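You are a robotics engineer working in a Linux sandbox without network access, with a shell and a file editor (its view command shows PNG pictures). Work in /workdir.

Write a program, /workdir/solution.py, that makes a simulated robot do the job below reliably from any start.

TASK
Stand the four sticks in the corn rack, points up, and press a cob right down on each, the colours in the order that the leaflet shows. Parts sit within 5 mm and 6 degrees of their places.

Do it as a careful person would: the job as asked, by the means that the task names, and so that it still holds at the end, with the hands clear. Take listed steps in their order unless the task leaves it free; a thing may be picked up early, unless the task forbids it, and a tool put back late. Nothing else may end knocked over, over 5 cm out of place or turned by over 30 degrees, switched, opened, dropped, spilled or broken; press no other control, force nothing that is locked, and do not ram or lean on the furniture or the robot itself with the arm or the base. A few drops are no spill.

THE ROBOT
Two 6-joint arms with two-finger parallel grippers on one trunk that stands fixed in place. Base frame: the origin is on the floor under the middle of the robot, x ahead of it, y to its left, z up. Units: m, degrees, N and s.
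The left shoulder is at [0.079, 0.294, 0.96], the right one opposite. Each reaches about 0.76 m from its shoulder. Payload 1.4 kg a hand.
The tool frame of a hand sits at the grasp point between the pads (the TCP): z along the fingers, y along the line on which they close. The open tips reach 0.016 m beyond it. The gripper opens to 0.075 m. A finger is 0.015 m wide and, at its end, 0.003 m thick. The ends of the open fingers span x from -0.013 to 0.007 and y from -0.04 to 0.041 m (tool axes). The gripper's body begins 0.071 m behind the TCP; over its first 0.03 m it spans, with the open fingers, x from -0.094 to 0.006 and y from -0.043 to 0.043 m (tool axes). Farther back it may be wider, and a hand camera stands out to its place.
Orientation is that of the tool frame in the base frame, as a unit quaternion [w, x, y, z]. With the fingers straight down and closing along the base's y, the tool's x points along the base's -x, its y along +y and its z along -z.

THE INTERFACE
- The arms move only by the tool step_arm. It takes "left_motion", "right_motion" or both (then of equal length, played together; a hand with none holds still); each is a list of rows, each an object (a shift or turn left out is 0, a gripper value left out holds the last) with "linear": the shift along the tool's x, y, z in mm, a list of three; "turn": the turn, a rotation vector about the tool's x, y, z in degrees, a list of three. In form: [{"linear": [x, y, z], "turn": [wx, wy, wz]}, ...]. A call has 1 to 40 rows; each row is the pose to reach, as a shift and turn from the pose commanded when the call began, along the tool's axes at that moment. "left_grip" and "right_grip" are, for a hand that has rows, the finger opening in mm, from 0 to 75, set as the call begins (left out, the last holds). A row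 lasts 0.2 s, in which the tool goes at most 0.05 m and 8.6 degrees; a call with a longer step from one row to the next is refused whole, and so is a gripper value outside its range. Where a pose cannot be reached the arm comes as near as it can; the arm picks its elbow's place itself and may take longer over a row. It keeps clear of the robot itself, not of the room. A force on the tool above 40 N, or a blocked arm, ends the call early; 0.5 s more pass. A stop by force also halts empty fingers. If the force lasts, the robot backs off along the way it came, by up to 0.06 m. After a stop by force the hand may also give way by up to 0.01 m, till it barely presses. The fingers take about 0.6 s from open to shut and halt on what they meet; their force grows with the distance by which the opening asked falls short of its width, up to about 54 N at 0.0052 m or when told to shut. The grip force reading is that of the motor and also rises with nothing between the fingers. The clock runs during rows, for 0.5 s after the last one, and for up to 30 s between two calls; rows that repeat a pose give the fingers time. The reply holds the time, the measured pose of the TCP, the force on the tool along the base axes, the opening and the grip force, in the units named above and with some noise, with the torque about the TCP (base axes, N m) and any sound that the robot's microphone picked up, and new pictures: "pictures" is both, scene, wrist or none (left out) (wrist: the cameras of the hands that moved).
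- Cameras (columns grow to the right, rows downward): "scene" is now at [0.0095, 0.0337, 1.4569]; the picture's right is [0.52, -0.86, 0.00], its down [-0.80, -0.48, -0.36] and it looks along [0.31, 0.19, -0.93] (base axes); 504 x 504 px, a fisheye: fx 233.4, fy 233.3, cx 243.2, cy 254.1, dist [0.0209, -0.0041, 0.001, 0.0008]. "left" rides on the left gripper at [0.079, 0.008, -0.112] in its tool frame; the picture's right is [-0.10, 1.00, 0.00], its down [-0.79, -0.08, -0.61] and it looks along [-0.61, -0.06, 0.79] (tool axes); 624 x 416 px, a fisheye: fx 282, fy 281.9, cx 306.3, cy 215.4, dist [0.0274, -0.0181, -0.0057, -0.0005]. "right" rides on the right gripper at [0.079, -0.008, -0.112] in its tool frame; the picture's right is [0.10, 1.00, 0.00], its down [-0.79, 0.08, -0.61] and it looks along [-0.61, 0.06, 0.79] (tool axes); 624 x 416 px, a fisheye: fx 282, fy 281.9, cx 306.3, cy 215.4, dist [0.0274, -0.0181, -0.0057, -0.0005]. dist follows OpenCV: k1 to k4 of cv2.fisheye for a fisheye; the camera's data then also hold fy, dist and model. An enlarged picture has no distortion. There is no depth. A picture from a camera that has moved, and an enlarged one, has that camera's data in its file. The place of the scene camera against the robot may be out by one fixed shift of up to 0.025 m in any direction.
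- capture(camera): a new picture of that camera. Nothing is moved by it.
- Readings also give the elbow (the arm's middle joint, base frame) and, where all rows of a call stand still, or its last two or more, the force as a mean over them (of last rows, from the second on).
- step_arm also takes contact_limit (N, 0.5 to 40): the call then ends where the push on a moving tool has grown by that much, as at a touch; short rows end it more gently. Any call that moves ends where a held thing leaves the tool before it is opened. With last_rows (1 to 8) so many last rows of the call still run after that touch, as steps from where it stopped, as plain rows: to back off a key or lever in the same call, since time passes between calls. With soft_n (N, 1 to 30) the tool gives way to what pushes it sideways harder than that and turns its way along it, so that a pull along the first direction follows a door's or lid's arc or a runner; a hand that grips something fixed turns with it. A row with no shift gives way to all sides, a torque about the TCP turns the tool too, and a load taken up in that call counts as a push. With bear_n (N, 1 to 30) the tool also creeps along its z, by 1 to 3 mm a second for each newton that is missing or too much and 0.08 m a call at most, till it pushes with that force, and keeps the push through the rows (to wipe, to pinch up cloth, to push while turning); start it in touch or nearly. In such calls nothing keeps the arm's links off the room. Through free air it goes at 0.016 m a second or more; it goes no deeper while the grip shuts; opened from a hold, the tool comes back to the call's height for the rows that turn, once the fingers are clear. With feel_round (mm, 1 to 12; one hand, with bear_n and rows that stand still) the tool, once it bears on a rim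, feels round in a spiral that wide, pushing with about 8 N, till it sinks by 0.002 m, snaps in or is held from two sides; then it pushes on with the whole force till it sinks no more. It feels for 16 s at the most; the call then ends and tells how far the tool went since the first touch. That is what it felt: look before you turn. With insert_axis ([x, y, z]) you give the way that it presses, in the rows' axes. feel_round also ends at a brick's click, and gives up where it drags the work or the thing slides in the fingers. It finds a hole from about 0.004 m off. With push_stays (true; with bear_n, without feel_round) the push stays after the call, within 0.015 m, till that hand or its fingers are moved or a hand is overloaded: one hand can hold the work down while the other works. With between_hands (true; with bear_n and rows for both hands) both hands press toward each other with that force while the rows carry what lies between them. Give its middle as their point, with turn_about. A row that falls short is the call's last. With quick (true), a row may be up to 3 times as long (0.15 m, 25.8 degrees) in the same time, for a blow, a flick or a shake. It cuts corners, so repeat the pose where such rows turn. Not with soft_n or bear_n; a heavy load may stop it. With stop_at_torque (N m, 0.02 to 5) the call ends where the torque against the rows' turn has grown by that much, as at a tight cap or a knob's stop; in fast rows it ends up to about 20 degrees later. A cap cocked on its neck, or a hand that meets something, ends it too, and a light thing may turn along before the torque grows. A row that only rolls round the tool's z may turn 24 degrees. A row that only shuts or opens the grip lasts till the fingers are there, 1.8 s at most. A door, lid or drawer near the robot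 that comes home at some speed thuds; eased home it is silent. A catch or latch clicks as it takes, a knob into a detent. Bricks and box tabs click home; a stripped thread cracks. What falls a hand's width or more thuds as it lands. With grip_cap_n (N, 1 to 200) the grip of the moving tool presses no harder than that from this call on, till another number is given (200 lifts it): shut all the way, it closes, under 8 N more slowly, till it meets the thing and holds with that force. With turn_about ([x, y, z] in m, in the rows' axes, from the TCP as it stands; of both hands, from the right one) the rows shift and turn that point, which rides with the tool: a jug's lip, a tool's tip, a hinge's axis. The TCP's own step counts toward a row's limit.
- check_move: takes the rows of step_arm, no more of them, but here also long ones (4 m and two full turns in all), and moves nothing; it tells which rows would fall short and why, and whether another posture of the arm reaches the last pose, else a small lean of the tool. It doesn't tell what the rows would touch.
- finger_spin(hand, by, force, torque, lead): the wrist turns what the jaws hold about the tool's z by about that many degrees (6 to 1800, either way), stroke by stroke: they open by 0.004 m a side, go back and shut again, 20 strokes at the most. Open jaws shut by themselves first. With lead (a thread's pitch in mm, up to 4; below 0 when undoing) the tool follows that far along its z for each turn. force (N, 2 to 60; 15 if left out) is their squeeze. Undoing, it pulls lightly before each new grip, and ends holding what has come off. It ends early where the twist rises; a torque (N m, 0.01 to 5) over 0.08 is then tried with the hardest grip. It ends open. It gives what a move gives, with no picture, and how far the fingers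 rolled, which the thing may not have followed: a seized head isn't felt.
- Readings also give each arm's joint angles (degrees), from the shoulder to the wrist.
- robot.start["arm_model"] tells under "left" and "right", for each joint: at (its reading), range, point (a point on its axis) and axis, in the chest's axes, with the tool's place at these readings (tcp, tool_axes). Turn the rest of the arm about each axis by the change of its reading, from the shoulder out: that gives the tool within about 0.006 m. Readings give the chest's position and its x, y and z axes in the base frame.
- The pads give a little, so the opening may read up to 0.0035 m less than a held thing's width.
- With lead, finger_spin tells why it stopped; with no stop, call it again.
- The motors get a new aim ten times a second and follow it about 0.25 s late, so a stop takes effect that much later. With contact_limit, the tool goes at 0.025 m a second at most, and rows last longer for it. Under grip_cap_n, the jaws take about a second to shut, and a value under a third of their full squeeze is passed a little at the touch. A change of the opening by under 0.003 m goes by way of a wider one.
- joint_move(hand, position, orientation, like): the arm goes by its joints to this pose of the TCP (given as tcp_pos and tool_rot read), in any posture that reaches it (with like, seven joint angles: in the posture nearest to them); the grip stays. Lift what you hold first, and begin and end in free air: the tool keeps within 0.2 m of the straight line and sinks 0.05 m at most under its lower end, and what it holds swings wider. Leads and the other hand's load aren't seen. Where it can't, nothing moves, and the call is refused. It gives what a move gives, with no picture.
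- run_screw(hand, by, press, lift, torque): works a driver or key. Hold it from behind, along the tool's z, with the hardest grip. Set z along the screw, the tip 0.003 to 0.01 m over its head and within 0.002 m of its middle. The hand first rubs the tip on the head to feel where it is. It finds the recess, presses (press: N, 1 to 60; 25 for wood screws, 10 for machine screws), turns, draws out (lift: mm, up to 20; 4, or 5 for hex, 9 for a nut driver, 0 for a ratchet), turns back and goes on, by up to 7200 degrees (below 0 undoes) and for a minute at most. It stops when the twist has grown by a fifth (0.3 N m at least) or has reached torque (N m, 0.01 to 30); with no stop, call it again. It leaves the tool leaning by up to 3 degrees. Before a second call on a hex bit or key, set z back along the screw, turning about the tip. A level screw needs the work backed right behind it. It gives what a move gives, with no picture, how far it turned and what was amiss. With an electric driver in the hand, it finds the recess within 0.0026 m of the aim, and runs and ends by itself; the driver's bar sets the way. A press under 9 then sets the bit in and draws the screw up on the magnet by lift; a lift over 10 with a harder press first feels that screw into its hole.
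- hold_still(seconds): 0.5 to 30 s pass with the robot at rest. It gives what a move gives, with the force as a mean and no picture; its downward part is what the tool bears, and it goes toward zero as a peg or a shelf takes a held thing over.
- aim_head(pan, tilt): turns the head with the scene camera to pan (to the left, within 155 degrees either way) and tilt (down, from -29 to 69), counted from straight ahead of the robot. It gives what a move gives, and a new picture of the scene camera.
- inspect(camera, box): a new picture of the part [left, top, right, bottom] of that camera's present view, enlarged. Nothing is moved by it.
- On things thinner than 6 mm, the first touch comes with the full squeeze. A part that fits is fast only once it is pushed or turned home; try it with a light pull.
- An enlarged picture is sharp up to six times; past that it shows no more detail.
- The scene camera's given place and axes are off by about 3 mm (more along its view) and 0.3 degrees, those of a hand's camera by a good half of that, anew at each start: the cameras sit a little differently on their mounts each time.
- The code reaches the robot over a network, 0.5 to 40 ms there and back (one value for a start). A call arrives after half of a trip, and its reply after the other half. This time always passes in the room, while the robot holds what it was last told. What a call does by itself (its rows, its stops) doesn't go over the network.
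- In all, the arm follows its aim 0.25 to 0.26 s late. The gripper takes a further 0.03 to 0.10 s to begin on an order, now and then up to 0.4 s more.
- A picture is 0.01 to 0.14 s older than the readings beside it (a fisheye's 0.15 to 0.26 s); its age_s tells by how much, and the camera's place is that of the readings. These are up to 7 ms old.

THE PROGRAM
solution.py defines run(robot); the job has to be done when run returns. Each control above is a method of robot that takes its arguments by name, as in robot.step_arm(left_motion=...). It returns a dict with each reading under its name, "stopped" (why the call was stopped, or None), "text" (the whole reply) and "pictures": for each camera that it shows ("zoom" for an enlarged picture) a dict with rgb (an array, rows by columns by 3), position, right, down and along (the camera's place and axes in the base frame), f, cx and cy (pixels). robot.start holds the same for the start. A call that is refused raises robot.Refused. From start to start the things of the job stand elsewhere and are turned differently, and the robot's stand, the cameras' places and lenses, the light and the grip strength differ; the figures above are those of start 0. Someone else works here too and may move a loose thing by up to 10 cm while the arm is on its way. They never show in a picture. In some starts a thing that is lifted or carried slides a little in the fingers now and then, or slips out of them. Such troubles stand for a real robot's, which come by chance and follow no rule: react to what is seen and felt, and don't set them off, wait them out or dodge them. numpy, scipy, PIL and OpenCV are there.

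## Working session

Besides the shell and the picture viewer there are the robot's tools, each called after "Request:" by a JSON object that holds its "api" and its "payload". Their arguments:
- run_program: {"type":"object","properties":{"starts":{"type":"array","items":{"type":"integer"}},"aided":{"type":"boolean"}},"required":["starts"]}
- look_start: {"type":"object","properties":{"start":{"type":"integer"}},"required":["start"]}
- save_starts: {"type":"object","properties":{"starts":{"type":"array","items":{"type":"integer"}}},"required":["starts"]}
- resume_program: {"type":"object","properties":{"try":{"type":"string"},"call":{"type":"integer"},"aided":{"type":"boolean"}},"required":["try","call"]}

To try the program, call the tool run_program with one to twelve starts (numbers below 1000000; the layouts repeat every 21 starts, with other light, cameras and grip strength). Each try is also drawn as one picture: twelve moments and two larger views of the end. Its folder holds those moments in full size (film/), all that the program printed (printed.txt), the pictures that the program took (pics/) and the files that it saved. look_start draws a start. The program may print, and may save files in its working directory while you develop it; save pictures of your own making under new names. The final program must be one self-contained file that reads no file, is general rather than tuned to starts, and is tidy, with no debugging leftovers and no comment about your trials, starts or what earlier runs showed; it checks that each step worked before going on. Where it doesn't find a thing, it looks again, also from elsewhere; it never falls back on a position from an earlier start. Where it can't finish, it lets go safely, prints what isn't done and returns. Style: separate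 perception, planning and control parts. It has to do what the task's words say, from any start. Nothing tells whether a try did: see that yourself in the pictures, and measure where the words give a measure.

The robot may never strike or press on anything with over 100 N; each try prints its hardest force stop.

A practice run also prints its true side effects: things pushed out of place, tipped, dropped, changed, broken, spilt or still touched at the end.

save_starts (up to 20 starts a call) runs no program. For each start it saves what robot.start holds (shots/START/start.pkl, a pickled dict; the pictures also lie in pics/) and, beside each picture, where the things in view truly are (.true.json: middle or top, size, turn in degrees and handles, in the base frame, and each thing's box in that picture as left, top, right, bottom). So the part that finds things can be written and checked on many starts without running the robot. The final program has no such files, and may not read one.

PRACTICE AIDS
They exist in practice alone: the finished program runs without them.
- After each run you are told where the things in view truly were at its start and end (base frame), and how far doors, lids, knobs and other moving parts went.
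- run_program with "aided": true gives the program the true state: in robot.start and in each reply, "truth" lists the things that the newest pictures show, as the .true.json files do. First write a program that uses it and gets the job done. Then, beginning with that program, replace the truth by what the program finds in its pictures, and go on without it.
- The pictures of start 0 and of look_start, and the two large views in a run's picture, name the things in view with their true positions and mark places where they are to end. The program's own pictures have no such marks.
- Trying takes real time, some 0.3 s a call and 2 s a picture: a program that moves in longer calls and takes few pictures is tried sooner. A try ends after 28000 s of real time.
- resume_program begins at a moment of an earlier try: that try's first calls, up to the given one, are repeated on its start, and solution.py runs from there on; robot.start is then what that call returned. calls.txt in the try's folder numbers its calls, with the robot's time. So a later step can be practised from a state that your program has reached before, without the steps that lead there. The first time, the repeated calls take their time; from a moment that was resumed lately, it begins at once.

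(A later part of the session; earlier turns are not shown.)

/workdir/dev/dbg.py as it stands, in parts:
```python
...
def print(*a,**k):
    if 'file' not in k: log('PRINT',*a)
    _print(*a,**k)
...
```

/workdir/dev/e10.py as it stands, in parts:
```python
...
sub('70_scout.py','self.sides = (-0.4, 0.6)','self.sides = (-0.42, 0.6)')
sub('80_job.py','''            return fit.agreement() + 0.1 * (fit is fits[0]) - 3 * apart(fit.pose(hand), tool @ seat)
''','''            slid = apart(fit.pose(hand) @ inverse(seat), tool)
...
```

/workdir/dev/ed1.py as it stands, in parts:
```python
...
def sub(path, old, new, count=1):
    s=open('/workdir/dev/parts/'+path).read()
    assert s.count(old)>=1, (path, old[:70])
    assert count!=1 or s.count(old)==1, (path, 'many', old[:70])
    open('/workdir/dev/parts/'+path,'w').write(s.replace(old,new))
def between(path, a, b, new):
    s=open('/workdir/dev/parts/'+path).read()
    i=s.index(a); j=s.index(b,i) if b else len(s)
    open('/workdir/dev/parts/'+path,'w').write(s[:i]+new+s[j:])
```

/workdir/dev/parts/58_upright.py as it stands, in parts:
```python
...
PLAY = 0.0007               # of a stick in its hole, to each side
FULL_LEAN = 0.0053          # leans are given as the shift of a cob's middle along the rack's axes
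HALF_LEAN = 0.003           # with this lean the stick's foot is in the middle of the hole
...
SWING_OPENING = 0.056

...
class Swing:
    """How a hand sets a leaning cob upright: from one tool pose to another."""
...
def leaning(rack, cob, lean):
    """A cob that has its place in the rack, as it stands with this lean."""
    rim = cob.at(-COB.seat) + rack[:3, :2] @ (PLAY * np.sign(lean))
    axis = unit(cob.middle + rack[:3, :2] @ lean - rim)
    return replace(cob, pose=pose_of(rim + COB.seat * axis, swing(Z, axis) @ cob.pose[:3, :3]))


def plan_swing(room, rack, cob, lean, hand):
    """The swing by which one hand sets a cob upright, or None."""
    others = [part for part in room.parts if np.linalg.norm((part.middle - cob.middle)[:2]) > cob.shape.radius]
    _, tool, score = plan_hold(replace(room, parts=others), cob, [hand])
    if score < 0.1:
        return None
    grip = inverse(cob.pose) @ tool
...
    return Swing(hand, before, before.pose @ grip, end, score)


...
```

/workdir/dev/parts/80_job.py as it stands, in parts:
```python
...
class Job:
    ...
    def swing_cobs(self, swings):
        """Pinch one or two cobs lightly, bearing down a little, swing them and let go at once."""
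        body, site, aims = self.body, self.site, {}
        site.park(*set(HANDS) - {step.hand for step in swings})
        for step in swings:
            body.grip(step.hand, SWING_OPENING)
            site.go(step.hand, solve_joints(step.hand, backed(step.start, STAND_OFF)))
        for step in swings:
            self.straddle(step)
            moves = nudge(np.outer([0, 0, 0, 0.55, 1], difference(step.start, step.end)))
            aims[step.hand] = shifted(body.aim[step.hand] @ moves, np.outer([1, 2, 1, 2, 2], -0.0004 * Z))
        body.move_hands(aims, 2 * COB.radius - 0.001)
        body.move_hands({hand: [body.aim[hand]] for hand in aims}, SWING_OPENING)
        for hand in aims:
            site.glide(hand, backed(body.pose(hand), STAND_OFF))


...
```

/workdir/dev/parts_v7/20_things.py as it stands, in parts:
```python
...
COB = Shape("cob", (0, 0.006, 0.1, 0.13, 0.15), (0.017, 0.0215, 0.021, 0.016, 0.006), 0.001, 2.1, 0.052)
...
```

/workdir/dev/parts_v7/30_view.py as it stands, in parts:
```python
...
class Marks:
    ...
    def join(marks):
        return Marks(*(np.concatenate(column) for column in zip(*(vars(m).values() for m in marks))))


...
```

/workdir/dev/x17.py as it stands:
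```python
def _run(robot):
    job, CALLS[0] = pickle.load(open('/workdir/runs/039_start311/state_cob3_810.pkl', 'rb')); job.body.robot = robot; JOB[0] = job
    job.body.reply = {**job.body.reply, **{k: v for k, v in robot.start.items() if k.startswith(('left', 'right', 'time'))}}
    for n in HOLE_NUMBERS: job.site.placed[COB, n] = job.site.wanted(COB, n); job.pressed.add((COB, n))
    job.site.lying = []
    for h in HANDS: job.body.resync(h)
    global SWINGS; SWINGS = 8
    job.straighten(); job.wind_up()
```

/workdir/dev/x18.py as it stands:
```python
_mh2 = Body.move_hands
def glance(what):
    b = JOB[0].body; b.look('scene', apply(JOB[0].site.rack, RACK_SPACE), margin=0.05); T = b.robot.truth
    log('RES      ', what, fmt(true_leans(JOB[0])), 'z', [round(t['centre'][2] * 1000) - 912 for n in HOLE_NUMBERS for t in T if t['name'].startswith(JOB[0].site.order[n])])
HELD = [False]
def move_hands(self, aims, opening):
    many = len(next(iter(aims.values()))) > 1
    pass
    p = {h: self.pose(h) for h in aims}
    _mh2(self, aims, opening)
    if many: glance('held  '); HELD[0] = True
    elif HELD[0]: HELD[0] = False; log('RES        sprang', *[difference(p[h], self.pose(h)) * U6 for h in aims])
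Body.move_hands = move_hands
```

```bash
cd /workdir/runs; grep -E "RES|Error|PRINT" $(ls -d *_start311 | tail -1)/log.txt | cut -d' ' -f2- | cut -c1-170
```

```text
1064s   leans -> RES [-5.7 -4.1] [ 4.9  5.6] [ 4.9 -5.2] [-3.3 -0.6] | [-5.0 -5.0] [ 5.0  5.0] [ 5.0 -5.0] [-3.0 -1.0]
1103s RES       before [-5.0 -5.0] [ 5.0  5.0] [ 5.0 -5.0] [-3.0 -1.0] z [0, 0, 0, 0]
1105s RES   swing 1 l az -0 step [ 3.1  8.7 -9.1  0.6 -2.6 -2.2] miss [ 0.1 -1.4 -0.2  0.2 -0.4  0. ] w 43.4 t 1.7
1105s RES       held   [-5.0 -5.0] [-1.0 -3.0] [ 5.0 -6.0] [-4.0 -2.0] z [0, 0, 0, 0]
1106s RES       opened [-5.0 -5.0] [-1.0 -1.0] [ 5.0 -6.0] [-4.0 -2.0] z [0, 0, 0, 0]
1106s RES        sprang [ 0.5  0.2  0.2  0.   0.  -0.1]
1116s   leans -> RES [-5.8 -4.0] [-1.1 -0.2] [ 5.2 -5.4] [-4.1 -0.8] | [-5.0 -5.0] [-1.0 -1.0] [ 5.0 -6.0] [-4.0 -2.0]
1168s RES       before [-5.0 -5.0] [-1.0 -1.0] [ 5.0 -6.0] [-4.0 -2.0] z [0, 0, 0, 0]
1169s RES   swing 2 r az 0 step [-0.8  9.2  9.3  0.3  2.5 -2.4] miss [ 0.4 -2.1  1.6  0.4 -0.1  0.4] w 42.8 t 1.6
1169s RES   swing 0 l az 30 step [ 0.4 -3.7 10.1 -0.   2.9  1.3] miss [ 0.2 -0.4 -0.5  0.  -0.5  0.2] w 43.6 t 1.6
1169s RES       held   [ 2.0  2.0] [-1.0 -2.0] [-1.0  4.0] [-5.0 -2.0] z [0, 0, 0, 0]
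1171s RES       opened [-1.0 -5.0] [-1.0 -3.0] [-1.0  4.0] [-5.0 -2.0] z [0, 0, 0, 0]
1171s RES        sprang [-0.8 -0.6  0.3  0.  -0.1  0. ] [-0.2  0.1  0.   0.  -0.   0.2]
1186s   leans -> RES [-5.2 -4.7] [-1.5 -2.6] [-0.6  5.4] [-5.2 -1.7] | [-4.0 -6.0] [-1.0 -3.0] [-1.0  5.0] [-5.0 -2.0]
1239s RES       before [-4.0 -6.0] [-1.0 -3.0] [-1.0  5.0] [-5.0 -2.0] z [0, 0, 0, 0]
1242s RES   swing 0 l az 30 step [ 0.4 -3.1 10.5 -0.   3.1  1. ] miss [ 0.4 -0.1 -1.3 -0.2 -0.6  0.1] w 43.2 t 2.4
1242s RES   swing 2 r az 0 step [ 1.6  1.1 -9.3  0.1 -2.5 -0.4] miss [-0.5  0.3  1.8  0.1 -0.4  0.1] w 42.8 t 2.4
1242s RES       held   [ 3.0 -0.0] [-2.0 -4.0] [-1.0 -1.0] [-5.0 -3.0] z [0, 0, 0, 0]
1244s RES       opened [ 2.0 -6.0] [-2.0 -4.0] [-1.0 -2.0] [-5.0 -3.0] z [0, 0, 0, 0]
1244s RES        sprang [ 0.2  0.2  0.  -0.   0.1 -0.1] [ 1.7 -1.  -0.9  0.   0.  -0.3]
1255s   leans -> RES [ 0.8 -5.0] [-2.2 -4.2] [-0.8 -1.3] [-5.2 -2.4] | [ 2.0 -6.0] [-2.0 -4.0] [-1.0 -2.0] [-5.0 -3.0]
1310s RES       before [ 2.0 -6.0] [-2.0 -4.0] [-1.0 -2.0] [-5.0 -3.0] z [0, 0, 0, 0]
1312s RES   swing 3 r az -30 step [ 0.2 -7.3 -3.2  0.  -0.9  2.3] miss [0.  0.9 1.2 0.1 0.1 0. ] w 43.7 t 1.9
1312s RES   swing 1 l az 1 step [-2.  -0.6  7.6 -0.1  2.   0.2] miss [ 0.1 -1.1 -0.5  0.3 -0.3  0.1] w 43.2 t 1.9
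1312s RES       held   [ 2.0 -5.0] [ 1.0  2.0] [-1.0 -2.0] [ 3.0 -1.0] z [0, 0, 0, 0]
1314s RES       opened [ 2.0 -5.0] [ 1.0  2.0] [-1.0 -2.0] [ 3.0 -3.0] z [0, 0, 0, 0]
1314s RES        sprang [ 1.6 -1.3 -1.2 -0.2 -0.  -0. ] [-0.5 -0.7 -0.7 -0.  -0.   0.1]
1325s   leans -> RES [ 1.5 -4.3] [ 0.6  2.3] [-1.5 -1.8] [ 3.0 -2.1] | [ 2.0 -5.0] [ 1.0  2.0] [-1.0 -2.0] [ 3.0 -3.0]
1363s RES       before [ 2.0 -5.0] [ 1.0  2.0] [-1.0 -2.0] [ 3.0 -3.0] z [0, 0, 0, 0]
1364s RES   swing 0 l az 30 step [ 0.2  3.5  6.1  0.   1.8 -1. ] miss [ 0.7 -0.4 -0.2  0.  -0.1  0.2] w 43.5 t 1.6
1364s RES       held   [ 4.0  1.0] [ 2.0  2.0] [-1.0 -2.0] [ 3.0 -3.0] z [0, 0, 0, 0]
1366s RES       opened [ 3.0 -5.0] [ 3.0  2.0] [-1.0 -2.0] [ 4.0 -4.0] z [0, 0, 0, 0]
1366s RES        sprang [-0.3  0.2 -0.1  0.  -0.   0. ]
1376s   leans -> RES [ 2.1 -4.3] [ 2.4  2.9] [-1.7 -2.1] [ 4.0 -3.0] | [ 3.0 -5.0] [ 3.0  2.0] [-1.0 -2.0] [ 4.0 -4.0]
1430s RES       before [ 3.0 -5.0] [ 3.0  2.0] [-1.0 -2.0] [ 4.0 -4.0] z [0, 0, 0, 0]
1432s RES   swing 3 r az -30 step [ 0.1  5.2  4.5 -0.   1.5 -1.3] miss [ 0.1 -0.7 -0.6  0.1 -0.6  0.1] w 43.4 t 1.8
1432s RES   swing 1 l az 0 step [ 0.4  1.  -1.5  0.1 -0.6 -0.4] miss [ 0.7  0.6  0.5  0.2 -0.1  0.2] w 43.3 t 1.8
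1432s RES       held   [ 3.0 -5.0] [ 2.0  2.0] [-2.0 -2.0] [-1.0 -2.0] z [0, 0, 0, 0]
1433s RES       opened [ 4.0 -6.0] [ 2.0  3.0] [-2.0 -3.0] [-1.0 -5.0] z [0, 0, 0, 0]
1433s RES        sprang [ 1.3 -0.6  0.4  0.1  0.6 -0.1] [ 0.5 -1.4 -0.4  0.   0.  -0. ]
```

```bash
cd /workdir/dev; python3 - <<'E'
from ed1 import *
between('58_upright.py',"    side = np.where(np.abs(lean)","    return Swing(hand","""    lean = np.where(np.abs(lean) > 0.004, FULL_LEAN * np.sign(lean), lean)
    before = leaning(rack, cob, lean)
    after = leaning(rack, cob, np.where(np.abs(lean) > HALF_LEAN, -SWUNG_LEAN * np.sign(lean), lean))
    end = after.pose @ grip
""")
sub('58_upright.py',"FULL_LEAN = 0.0055 ","FULL_LEAN = 0.0053 ")
between('58_upright.py',"SLIGHT_LEAN =","SWING_OPENING","SWUNG_LEAN = 0.0035\n")
sub('80_job.py',"np.outer([1, 2, 3, 3, 3], -0.001 * Z))","np.outer([1, 2, 1, 2, 2], -0.0004 * Z))")
sub('80_job.py',"2 * COB.radius - 0.002)","2 * COB.radius - 0.001)")
E
sed -i "s/    if many: glance('before')/    pass/; s/elif HELD\[0\]: glance('opened'); HELD\[0\] = False;/elif HELD[0]: HELD[0] = False;/" x18.py; sed -i 's/SWINGS = 6/SWINGS = 8/' x17.py
sed -i "s/'w %.1f t %.1f' % (self.opening(s.hand) \* 1000,/'F %.0f w %.1f t %.1f' % (self.reply[s.hand + '_grasp_force'], self.opening(s.hand) * 1000,/" dbg2.py
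./build.sh dbg.py dbg2.py x18.py x17.py
```

```text
3068 ../solution.py
```

Request:
{"api": "resume_program", "payload": {"try": "039_start311", "call": 892, "aided": true}}

```text
start 311: the program ran to its end; ended at 1571 s after 416 calls; force stops 0; side effects: none; picture: runs/051_start311/film.png
truly, at the start (base frame, m): corn rack middle [0.7, 0.03, 0.762], turned -90.0 degrees; corn stick middle [0.548, -0.166, 0.759], turned -91.0 degrees; corn stick middle [0.547, -0.199, 0.759], turned -91.0 degrees; corn stick middle [0.546, -0.233, 0.759], turned -91.0 degrees; corn stick middle [0.546, -0.267, 0.759], turned -91.0 degrees; yellow corn cob middle [0.518, 0.083, 0.765], turned -86.0 degrees; purple corn cob middle [0.508, 0.236, 0.765], turned -86.0 degrees; white corn cob middle [0.523, 0.006, 0.765], turned -86.0 degrees; red corn cob middle [0.513, 0.159, 0.765], turned -86.0 degrees; cob tray middle [0.515, 0.121, 0.747], turned -86.0 degrees; stick rest middle [0.544, -0.216, 0.748], turned -91.0 degrees
truly, at the end (base frame, m): corn rack middle [0.7, 0.03, 0.762], turned -90.0 degrees; corn stick middle [0.701, 0.133, 0.812], turned -65.0 degrees; corn stick middle [0.699, 0.063, 0.812], turned -10.0 degrees; corn stick middle [0.702, -0.004, 0.812], turned -18.0 degrees; corn stick middle [0.701, -0.077, 0.812], turned -72.0 degrees; yellow corn cob middle [0.701, 0.131, 0.912], turned -99.0 degrees; purple corn cob middle [0.696, 0.06, 0.912], turned -84.0 degrees; white corn cob middle [0.705, -0.001, 0.912], turned -78.0 degrees; red corn cob middle [0.705, -0.08, 0.912], turned -90.0 degrees; stick rest middle [0.544, -0.216, 0.748], turned -91.0 degrees
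```

```bash
cd /workdir/runs; grep -E "RES|Error|PRINT" $(ls -d *_start311 | tail -1)/log.txt | grep -v sprang | cut -d' ' -f3- | cut -c1-170
```

```text
  leans -> RES [-5.7 -4.1] [ 4.9  5.6] [ 4.9 -5.3] [-3.3 -0.7] | [-5.0 -5.0] [ 5.0  5.0] [ 5.0 -5.0] [-3.0 -1.0]
RES   swing 1 l az -0 step [ 3.5 10.3 -9.8  0.9 -3.4 -3.2] miss [-0.3 -1.1 -0.7 -0.2 -0.3  0.1] F 10 w 43.2 t 1.8
RES       held   [-5.0 -5.0] [-3.0 -4.0] [ 5.0 -6.0] [-4.0 -2.0] z [0, 0, 0, 0]
  leans -> RES [-5.8 -4.0] [-3.8 -3.4] [ 5.2 -5.4] [-4.2 -0.9] | [-5.0 -5.0] [-3.0 -4.0] [ 5.0 -6.0] [-4.0 -2.0]
RES   swing 2 r az 0 step [-0.8 10.4 10.3  0.5  3.3 -3.3] miss [ 0.3 -0.9  0.8  0.1  0.   0.4] F 5 w 42.9 t 2.5
RES   swing 0 l az 30 step [ 0.4 -3.8 10.9 -0.   4.1  1.5] miss [-0.1 -1.  -1.3  0.3 -0.5  0.2] F 16 w 43.6 t 2.5
RES       held   [ 4.0  1.0] [-4.0 -4.0] [-2.0  4.0] [-5.0 -2.0] z [0, 0, 0, 0]
  leans -> RES [ 2.7 -3.4] [-5.0 -4.9] [-1.7  4.8] [-5.2 -1.6] | [ 4.0 -4.0] [-5.0 -5.0] [-2.0  4.0] [-5.0 -2.0]
RES   swing 1 l az 1 step [ -2.3 -10.3  10.2  -0.9   3.4   3.2] miss [ 0.4  1.1 -1.1  0.   0.1 -0.3] F 10 w 43.2 t 1.9
RES   swing 3 r az -30 step [ 0.3 -7.6 -4.4  0.  -1.7  2.9] miss [-0.6  0.2  0.4 -0.  -0.2 -0.2] F 8 w 43.7 t 1.9
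RES       held   [ 4.0 -5.0] [ 4.0  3.0] [-2.0  5.0] [ 3.0 -2.0] z [0, 0, 0, 0]
  leans -> RES [ 4.2 -4.0] [ 3.7  3.8] [-2.4  6.2] [ 4.0 -1.3] | [ 5.0 -5.0] [ 4.0  3.0] [-2.0  6.0] [ 4.0 -2.0]
RES   swing 2 r az 0 step [  1.8  -0.1 -10.2   0.   -3.3   0. ] miss [-0.7  0.2  1.9 -0.1 -0.2  0. ] F 6 w 42.9 t 1.9
RES   swing 0 l az 30 step [ 0.4 11.3  2.   0.   0.7 -4.3] miss [ 0.2 -0.6 -0.3  0.3 -0.1  0.2] F 16 w 43.4 t 1.9
RES       held   [-3.0  2.0] [ 5.0  4.0] [-2.0 -1.0] [ 4.0 -3.0] z [0, 0, 0, 0]
  leans -> RES [-4.2  2.9] [ 4.9  5.0] [-2.8 -1.2] [ 5.2 -2.1] | [-3.0  2.0] [ 5.0  4.0] [-3.0 -1.0] [ 5.0 -3.0]
RES   swing 1 l az -0 step [ 3.5 10.3 -9.8  0.9 -3.4 -3.2] miss [-0.9 -1.   0.8 -0.1 -0.2  0. ] F 9 w 43.1 t 1.7
RES   swing 3 r az -30 step [ 0.3  7.6  4.3 -0.   1.7 -2.9] miss [-0.3 -0.3 -0.2 -0.  -0.1  0.2] F 9 w 43.6 t 1.7
RES       held   [-5.0  3.0] [-4.0 -3.0] [-4.0  1.0] [-2.0 -3.0] z [0, 0, 0, 0]
  leans -> RES [-5.9  3.7] [-3.8 -2.2] [-4.0  5.9] [-0.6 -3.1] | [-5.0  3.0] [-3.0 -3.0] [-4.0  5.0] [-1.0 -4.0]
RES   swing 2 r az 1 step [  2.   -8.8 -10.1  -0.4  -3.3   2.7] miss [-0.8  2.  -0.6  0.2 -0.1 -0.5] F 6 w 42.7 t 2.0
RES   swing 0 l az 30 step [  0.4 -11.2  -1.8   0.   -0.6   4.2] miss [-0.4  0.7  0.6 -0.2  0.1 -0. ] F 16 w 43.4 t 2.0
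RES       held   [ 3.0 -3.0] [-4.0 -3.0] [ 3.0 -4.0] [-1.0 -5.0] z [0, 0, 0, 0]
  leans -> RES [ 1.2 -2.8] [-4.9 -2.7] [ 3.2 -3.3] [-0.9 -4.3] | [ 2.0 -3.0] [-4.0 -3.0] [ 3.0 -4.0] [-1.0 -5.0]
RES   swing 1 l az 1 step [  0.3 -10.4   0.1  -0.9   0.    3.2] miss [-0.   1.5  0.2 -0.4 -0.1 -0.5] F 9 w 43.6 t 1.8
RES   swing 3 r az -30 step [ 0.3 -4.4  7.6 -0.   2.9  1.7] miss [ 0.2  0.5 -0.7 -0.4 -0.2 -0. ] F 9 w 43.6 t 1.8
RES       held   [ 3.0 -4.0] [ 4.0 -3.0] [ 3.0 -4.0] [ 0.0  4.0] z [0, 0, 0, 0]
  leans -> RES [ 2.3 -3.8] [ 3.2 -2.7] [ 4.3 -4.6] [ 0.1  4.5] | [ 3.0 -5.0] [ 4.0 -3.0] [ 4.0 -5.0] [ 0.0  4.0]
RES   swing 2 r az 0 step [-0.8 10.4 10.3  0.5  3.3 -3.3] miss [ 0.4 -1.3  0.8 -0.2  0.   0.4] F 6 w 42.9 t 2.1
RES   swing 0 l az 30 step [ 0.2  3.7  6.3  0.   2.3 -1.4] miss [-0.1 -1.4  0.8  0.1 -0.2  0.5] F 16 w 43.5 t 2.1
RES       held   [ 4.0  2.0] [ 4.0 -4.0] [-4.0  5.0] [ 1.0  5.0] z [0, 0, 0, 0]
```

```bash
cd /tmp; cat > sim3.py <<'E'
import numpy as np
r=np.random.default_rng(0); c=.69
def grow(m,g): return np.sign(m)*np.minimum(c+(np.abs(m)-c+.15)*g-.15,5.4)
def flip(old,x):
    s=np.sign(old); rest=max(6-abs(old),x)
    if x<(abs(old)-3)/3.34+.1 or rest<r.uniform(.7,1.8): return s*min(6-rest,5.4) if x>.7 else old
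    return -s*min(rest,5.4)
def swing(sig,bias,g,over,cap,worth,half,stop=4.5):
    m=5.4*r.choice([-1,1],(4,2)); n=0; b=r.normal(0,bias,(4,2)); pb=r.normal(0,.35,(4,2))
    while n<cap:
        seen=m+pb+r.normal(0,.25,(4,2)); d=np.linalg.norm(seen,axis=1)
        if d.max()<stop: break
        ks=[d.argmax()]
        k=[j for j in range(4) if abs(j-ks[0])>=2 and d[j]>worth]
        if k: ks.append(min(k,key=lambda j:abs(j-ks[0])))
        old=m.copy(); m=grow(m,g); n+=1
        for k in ks:
            for a in range(2):
                if abs(seen[k,a])>half: m[k,a]=flip(old[k,a],over+r.normal(0,sig)+b[k,a]*np.sign(old[k,a]))
    return n,np.linalg.norm(m,axis=1).max()
for sig,bias,g in ((.8,.5,1.3),(.8,.5,1.38),(.5,.4,1.3),(.5,.4,1.42),(.35,.3,1.42)):
  for over in (1.7,2.1):
    out=[]
    for worth,half in ((3.7,3.0),(4.5,3.0),(4.5,3.5)):
        R=np.array([swing(sig,bias,g,over,20,worth,half) for _ in range(300)]); ok=R[:,1]<5
        out.append('w%.1f h%.1f: ok10 %.2f ok20 %.2f'%(worth,half,(ok&(R[:,0]<=10)).mean(),ok.mean()))
    print(sig,bias,g,over,' | '.join(out))
E
python3 sim3.py
```

```text
0.8 0.5 1.3 1.7 w3.7 h3.0: ok10 0.30 ok20 0.59 | w4.5 h3.0: ok10 0.21 ok20 0.44 | w4.5 h3.5: ok10 0.18 ok20 0.34
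0.8 0.5 1.3 2.1 w3.7 h3.0: ok10 0.39 ok20 0.63 | w4.5 h3.0: ok10 0.23 ok20 0.46 | w4.5 h3.5: ok10 0.20 ok20 0.31
0.8 0.5 1.38 1.7 w3.7 h3.0: ok10 0.19 ok20 0.35 | w4.5 h3.0: ok10 0.14 ok20 0.28 | w4.5 h3.5: ok10 0.10 ok20 0.21
0.8 0.5 1.38 2.1 w3.7 h3.0: ok10 0.24 ok20 0.39 | w4.5 h3.0: ok10 0.17 ok20 0.34 | w4.5 h3.5: ok10 0.09 ok20 0.20
0.5 0.4 1.3 1.7 w3.7 h3.0: ok10 0.53 ok20 0.79 | w4.5 h3.0: ok10 0.41 ok20 0.64 | w4.5 h3.5: ok10 0.34 ok20 0.54
0.5 0.4 1.3 2.1 w3.7 h3.0: ok10 0.56 ok20 0.82 | w4.5 h3.0: ok10 0.51 ok20 0.68 | w4.5 h3.5: ok10 0.40 ok20 0.58
0.5 0.4 1.42 1.7 w3.7 h3.0: ok10 0.36 ok20 0.55 | w4.5 h3.0: ok10 0.23 ok20 0.40 | w4.5 h3.5: ok10 0.17 ok20 0.32
0.5 0.4 1.42 2.1 w3.7 h3.0: ok10 0.34 ok20 0.52 | w4.5 h3.0: ok10 0.29 ok20 0.44 | w4.5 h3.5: ok10 0.24 ok20 0.34
0.35 0.3 1.42 1.7 w3.7 h3.0: ok10 0.51 ok20 0.70 | w4.5 h3.0: ok10 0.39 ok20 0.58 | w4.5 h3.5: ok10 0.35 ok20 0.48
0.35 0.3 1.42 2.1 w3.7 h3.0: ok10 0.52 ok20 0.67 | w4.5 h3.0: ok10 0.51 ok20 0.63 | w4.5 h3.5: ok10 0.40 ok20 0.49
```

```bash
cd /workdir/dev; ls; ls parts parts_v7; wc -l parts_v7/*; ls /workdir; ls /workdir/runs | tail -20; df -h /workdir | tail -1
```

```text
base.py
build.sh
c6.py
cal.pkl
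cal2.pkl
calfit.py
calfit2.py
calfit3.py
calfit4.py
calfit5.py
casts.pkl
dbg.py
dbg2.py
e1.py
e10.py
e2.py
e3.py
e4.py
e5.py
e6.py
e7.py
e8.py
e9.py
ed1.py
exp1.py
exp2.py
exp3.py
exp4.py
feas.py
inject.py
kin0.py
lastpics.py
layouts.py
ld.py
lib.py
mont.py
ov.py
parts
parts_v1
parts_v2
parts_v3
parts_v4
parts_v5
parts_v6
parts_v7
plot.py
rackfit0.py
rackfit1.py
scn.py
st.py
stack.py
t1.py
t2.py
t_a.py
t_b.py
t_cal.py
t_cast.py
t_far.py
t_fit.py
t_flick.py
t_foot.py
t_leaf.py
t_lean.py
t_pair.py
t_pick.py
t_plan.py
t_prof.py
t_s.py
t_spot.py
t_tow.py
t_v.py
t_viv.py
tab.py
track.py
x10.py
x11.py
x12.py
x13.py
x14.py
x15.py
x16.py
x17.py
x18.py
x5.py
x6.py
x7.py
x8.py
x9.py
x_cobs.py
x_common.py
x_lean.py
x_poke.py
x_poke2.py
x_swing.py
parts:
10_geometry.py
20_things.py
30_view.py
40_parts.py
45_table.py
50_room.py
55_grips.py
58_upright.py
60_body.py
70_scout.py
80_job.py

parts_v7:
10_geometry.py
20_things.py
30_view.py
40_parts.py
45_table.py
50_room.py
55_grips.py
60_body.py
70_scout.py
80_job.py
   208 parts_v7/10_geometry.py
   102 parts_v7/20_things.py
   365 parts_v7/30_view.py
   277 parts_v7/40_parts.py
   152 parts_v7/45_table.py
   273 parts_v7/50_room.py
   290 parts_v7/55_grips.py
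   282 parts_v7/60_body.py
   324 parts_v7/70_scout.py
   463 parts_v7/80_job.py
  2736 total
__pycache__
dev
pics
runs
shots
solution.py
start0
tab.py
039_start304
039_start305
039_start306
039_start307
039_start308
039_start309
039_start310
039_start311
040_start311
041_start311
042_start311
043_start311
044_start311
045_start311
046_start311
047_start311
048_start311
049_start311
050_start311
051_start311
/dev/vda        252G   22G   60G  27% /
```

```bash
cd /workdir/dev; cp -r parts parts_v8_upright; rm -r parts; cp -r parts_v7 parts; ./build.sh; cat build.sh; wc ../solution.py; sed -n 1,320p ../solution.py
```

```text
2736 ../solution.py
#!/bin/bash
# build.sh [extra files]: parts + extras -> solution.py
cd /workdir/dev; cat parts/*.py "$@" > ../solution.py; python3 -m py_compile ../solution.py && wc -l ../solution.py
  2736  15698 133788 ../solution.py
"""Stand four sticks in the corn rack and press a cob down on each, in the leaflet's order.

The arms' readings are too rough for the job, so the program first calibrates both arms and
all cameras on the rack. Every part is picked up lying, passed between the hands where that
gives a better hold, and guided into place under the eyes of both hand cameras.

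Parts: geometry and kinematics, perception, planning, control. Lengths are in metres and
angles in radians; poses are 4 x 4 matrices in the base frame.
"""
import copy
import itertools
import re
from collections import Counter, defaultdict
from dataclasses import dataclass, replace

import cv2
import numpy as np
from scipy import ndimage
from scipy.optimize import least_squares
from scipy.spatial.distance import cdist
from scipy.spatial.transform import Rotation

# ======================================================================================
# Geometry and kinematics
# ======================================================================================

DEG = np.pi / 180
X, Y, Z = np.eye(3)
HANDS = ("left", "right")
SIGN = {"left": 1.0, "right": -1.0}
OTHER = {"left": "right", "right": "left"}


class Trouble(Exception):
    """A step did not work."""


def unit(v):
    return v / np.maximum(np.linalg.norm(v, axis=-1, keepdims=True), 1e-12)


def angle_between(a, b):
    return np.arccos(np.clip(np.sum(unit(a) * unit(b), -1), -1, 1))


def heading(angle):
    return np.stack([np.cos(angle), np.sin(angle), np.zeros_like(angle)], -1)


def turn(axis, angle):
    """Rotation about coordinate axis 0, 1 or 2, for one angle or an array of them."""
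    angle = np.asarray(angle, float)
    i, j = (axis + 1) % 3, (axis + 2) % 3
    rot = np.zeros(angle.shape + (3, 3))
    rot[..., axis, axis] = 1
    rot[..., i, i] = rot[..., j, j] = np.cos(angle)
    rot[..., j, i] = np.sin(angle)
    rot[..., i, j] = -rot[..., j, i]
    return rot


def pose_of(position, rot=np.eye(3)):
    position = np.asarray(position, float)
    pose = np.zeros(np.broadcast_shapes(position.shape[:-1], rot.shape[:-2]) + (4, 4))
    pose[..., :3, :3], pose[..., :3, 3], pose[..., 3, 3] = rot, position, 1
    return pose


def inverse(pose):
    rot = np.swapaxes(pose[..., :3, :3], -1, -2)
    return pose_of(-(rot @ pose[..., :3, 3:])[..., 0], rot)


def apply(pose, points):
    """Points carried by one pose, or by each of an array of poses."""
    points = np.asarray(points, float)
    if points.ndim == 1:
        return pose[..., :3, :3] @ points + pose[..., :3, 3]
    return points @ np.swapaxes(pose[..., :3, :3], -1, -2) + pose[..., None, :3, 3]


def shifted(pose, shift):
    return pose_of(pose[..., :3, 3] + shift, pose[..., :3, :3])


def nudge(six):
    """The pose that six numbers stand for: a shift and a rotation vector."""
    return pose_of(six[..., :3], Rotation.from_rotvec(six[..., 3:]).as_matrix())


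def difference(a, b):
    """The six numbers that lead from pose a to pose b, in a's axes."""
    step = inverse(a) @ b
    return np.concatenate([step[..., :3, 3], Rotation.from_matrix(step[..., :3, :3]).as_rotvec()], -1)


def apart(a, b):
    """How far apart the origins of two poses are."""
    return np.linalg.norm(a[..., :3, 3] - b[..., :3, 3], axis=-1)


def between(a, b, fractions):
    return a @ nudge(np.outer(fractions, difference(a, b)))


def spaced(a, b, stride, angle):
    """Poses on the straight way from a to b, in even steps of less than this shift and turn."""
    step = difference(a, b)
    count = int(max(np.linalg.norm(step[:3]) / stride, np.linalg.norm(step[3:]) / angle)) + 1
    return between(a, b, np.arange(1, count + 1) / count)


def swing(a, b):
    """The smallest rotation that takes direction a to direction b."""
    return Rotation.from_rotvec(unit(np.cross(a, b)) * angle_between(a, b)).as_matrix()


def combinations(*choices):
    return [grid.ravel() for grid in np.meshgrid(*choices, indexing="ij")]


def slopes(function, at, step=1e-5):
    """Numerical derivative of a vector function, one column for each argument."""
    base = function(at)
    return np.stack([(function(at + step * e) - base) / step for e in np.eye(len(at))], -1)


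# Joints are counted as: azimuth, shoulder, elbow, wrist pitch, wrist yaw, roll.
# At zero the upper arm is upright, and the forearm and the tool point ahead.
ARM_ROOT = {hand: np.array([0.06, 0.3 * SIGN[hand], 0.96]) for hand in HANDS}
SHOULDER_OFFSET, UPPER_ARM, WRIST_LINK = 0.02, 0.264, 0.074
FOREARM = np.array([0.245, 0.0, 0.06])
WRIST_TO_TCP = np.array([0.044, 0.0, 0.1663])
TOOL_AT_ZERO = np.array([[0.0, 0.0, 1.0], [0.0, 1.0, 0.0], [-1.0, 0.0, 0.0]])
ELBOW_STRAIGHT = -np.arctan2(FOREARM[0], FOREARM[2])
JOINT_LOW = np.array([-100 * DEG, -60 * DEG, ELBOW_STRAIGHT, -88 * DEG, -88 * DEG, -118 * DEG])
JOINT_HIGH = np.array([100, 118, 85, 88, 88, 118]) * DEG


def tool_axes(azimuth, pitch, roll=0.0):
    """Tool orientation: pointing to the azimuth, down by the pitch, camera underneath at no roll."""
    return turn(2, azimuth) @ turn(1, pitch) @ turn(0, roll) @ TOOL_AT_ZERO


def joints_from_reading(hand, degrees):
    a, s = np.array(degrees, float) * DEG, SIGN[hand]
    return np.array([-s * a[0], a[1], a[3] - np.pi / 2, a[4], s * (a[5] - np.pi / 2), -s * a[6]])


def link_frames(hand, q):
    """Frames at the shoulder, the elbow, the wrist's pitch joint, its yaw joint, and the tool."""
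    base = turn(2, q[..., 0])
    upper = base @ turn(1, q[..., 1])
    fore = upper @ turn(1, q[..., 2])
    wrist = fore @ turn(1, q[..., 3])
    palm = wrist @ turn(2, q[..., 4])
    tool = palm @ turn(0, q[..., 5]) @ TOOL_AT_ZERO
    shoulder_at = ARM_ROOT[hand] + base[..., 0] * SHOULDER_OFFSET
    elbow_at = shoulder_at + upper[..., 2] * UPPER_ARM
    wrist_at = elbow_at + fore @ FOREARM
    palm_at = wrist_at + wrist[..., 0] * WRIST_LINK
    return (pose_of(shoulder_at, upper), pose_of(elbow_at, fore), pose_of(wrist_at, wrist),
            pose_of(palm_at, palm), pose_of(palm_at + tool @ WRIST_TO_TCP, tool))


def forward(hand, q):
    return link_frames(hand, q)[-1]


def solve_joints(hand, pose):
    """Joint angles for a tool pose; beyond its reach the elbow comes out straight."""
    rot = pose[..., :3, :3]
    palm = pose[..., :3, 3] - rot @ WRIST_TO_TCP - ARM_ROOT[hand]
    azimuth = np.arctan2(palm[..., 1], palm[..., 0])
    m = turn(2, -azimuth) @ rot @ TOOL_AT_ZERO.T
    pitch = np.arctan2(-m[..., 2, 0], m[..., 0, 0])
    out = np.hypot(palm[..., 0], palm[..., 1]) - SHOULDER_OFFSET - WRIST_LINK * np.cos(pitch)
    up = palm[..., 2] + WRIST_LINK * np.sin(pitch)
    a, b = UPPER_ARM, np.linalg.norm(FOREARM)
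    bend = np.arccos(np.clip((out ** 2 + up ** 2 - a * a - b * b) / (2 * a * b), -1, 1))
    shoulder = np.arctan2(out, up) - np.arctan2(b * np.sin(bend), a + b * np.cos(bend))
    elbow = bend + ELBOW_STRAIGHT
    wrist = (pitch - shoulder - elbow + np.pi) % (2 * np.pi) - np.pi
    return np.stack([azimuth, shoulder, elbow, wrist, np.arcsin(np.clip(m[..., 1, 0], -1, 1)),
                     np.arctan2(-m[..., 1, 2], m[..., 1, 1])], -1)


def joint_room(q):
    """How far the joints are from their limits; a nearly straight elbow counts as at its limit."""
    room = np.minimum(q - JOINT_LOW, JOINT_HIGH - q)
    room[..., 2] = np.minimum(room[..., 2], q[..., 2] - ELBOW_STRAIGHT - 9 * DEG)
    return room.min(-1)


def gravity_torques(hand, q):
    """Rough torque of the arm's own weight on each joint, in N m."""
    shoulder, elbow, wrist, palm, tool = link_frames(hand, q)
    at = [f[..., :3, 3] for f in (shoulder, elbow, wrist, palm)]
    masses = ((1.5, (at[0] + at[1]) / 2), (1.0, (at[1] + at[2]) / 2), (0.5, at[3]),
              (1.0, at[3] + 0.066 * tool[..., :3, 2]))
    axes = (shoulder[..., :3, 1],) * 3 + (palm[..., :3, 2],)
    torques = np.zeros(q.shape)
    for j in range(4):
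        moment = sum(mass * np.cross(centre - at[j], -9.81 * Z) for mass, centre in masses[j:])
        torques[..., j + 1] = np.sum(axes[j] * moment, -1)
    return torques


# ======================================================================================
# The things of the job
# ======================================================================================

TABLE_HEIGHT_GUESS = 0.74
CLUTTER_HEIGHT = 0.017      # the tray's rim and the stick rest stay below this

# The rack's frame lies on the table under its middle; x runs along the holes, from left
# to right for someone who faces the label.
RACK_HALF = np.array([0.145, 0.055])
RACK_HEIGHT = 0.045
RACK_CORNERS = np.array([[sx * RACK_HALF[0], sy * RACK_HALF[1], z] for z in (RACK_HEIGHT, 0.0)
                         for sx, sy in ((-1, -1), (1, -1), (1, 1), (-1, 1))])
HOLE_RADIUS = 0.004
RACK_HOLES = np.array([[x, 0.0, RACK_HEIGHT] for x in (-0.105, -0.035, 0.035, 0.105)])
HOLE_NUMBERS = range(len(RACK_HOLES))

# The leaflet's frame lies in the middle of its lower edge; x runs to the right and y up the sheet.
LEAFLET_SIZE = np.array([0.424, 0.3])
LEAFLET_SLOPE = 60 * DEG
LEAFLET_CORNERS = np.array([[-0.5, 0, 0], [0.5, 0, 0], [0.5, 1, 0], [-0.5, 1, 0]]) * np.r_[LEAFLET_SIZE, 0]


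@dataclass(frozen=True)
class Shape:
    """A body of revolution: its radius at some distances from its foot."""
    name: str
    heights: tuple
    radii: tuple
    roughness: float        # how far its outline strays from that
    weight: float           # in N
    seat: float             # height of its foot over the rack's top when it is right down

    @property
    def length(self):
        return self.heights[-1]

    @property
    def radius(self):
        return max(self.radii)

    def radius_at(self, heights):
        return np.interp(heights, self.heights, self.radii)


STICK = Shape("stick", (0, 0.001, 0.118, 0.13), (0.0025, 0.0035, 0.0035, 0.0007), 0.0002, 0.0, -0.038)
COB = Shape("cob", (0, 0.006, 0.1, 0.13, 0.15), (0.017, 0.0215, 0.021, 0.016, 0.006), 0.001, 2.1, 0.052)

# Tints (log of red over green, and of blue over green), and how much they vary.
TINTS = {"wood": (0.26, -0.42, 0.1, 0.12), "white": (0.15, -0.3, 0.08, 0.09), "yellow": (0.35, -1.1, 0.13, 0.3),
         "red": (0.9, -0.35, 0.25, 0.18), "purple": (0.28, 0.2, 0.14, 0.13),
         "paper": (0.15, -0.2, 0.1, 0.1), "table": (0.4, -0.37, 0.08, 0.09)}
TABLE_RGB = np.array([88.0, 56.0, 35.5])        # as a camera with no colour cast shows it
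COB_COLOURS = ("white", "yellow", "red", "purple")


@dataclass(eq=False)
class Part:
    """A stick or a cob. Its frame lies in the middle of its foot, with z toward its point."""
    shape: Shape
    pose: np.ndarray
    colour: str = "wood"
    merit: float = 1.0      # how clearly it was seen

    def at(self, height):
        return self.pose[:3, 3] + np.multiply.outer(height, self.axis)

    @property
    def axis(self):
        return self.pose[:3, 2]

    @property
    def middle(self):
        return self.at(self.shape.length / 2)

    @property
    def lies(self):
        return abs(self.axis[2]) < 0.9

    @property
    def ends(self):
        return self.at(np.array([0, self.shape.length]))

    def __str__(self):
        return name_of(self.colour)


def name_of(colour):
    return "stick" if colour == "wood" else f"{colour} cob"


def shape_of(colour):
    return STICK if colour == "wood" else COB


def part_pose(foot, axis):
    """A part's frame; its x points down if the part lies, and ahead if it stands."""
    axis = unit(np.asarray(axis, float))
    across = unit(np.cross(axis, X if abs(axis[2]) > 0.9 else -Z))
    return pose_of(foot, np.stack([np.cross(across, axis), across, axis], -1))


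# ======================================================================================
# Perception: pictures, the rack, calibration
# ======================================================================================

def camera_pose(picture):
    axes = np.array([picture["right"], picture["down"], picture["along"]], float).T
    return pose_of(picture["position"], Rotation.from_matrix(axes).as_matrix())


def fisheye_pixels(lens, local):
```

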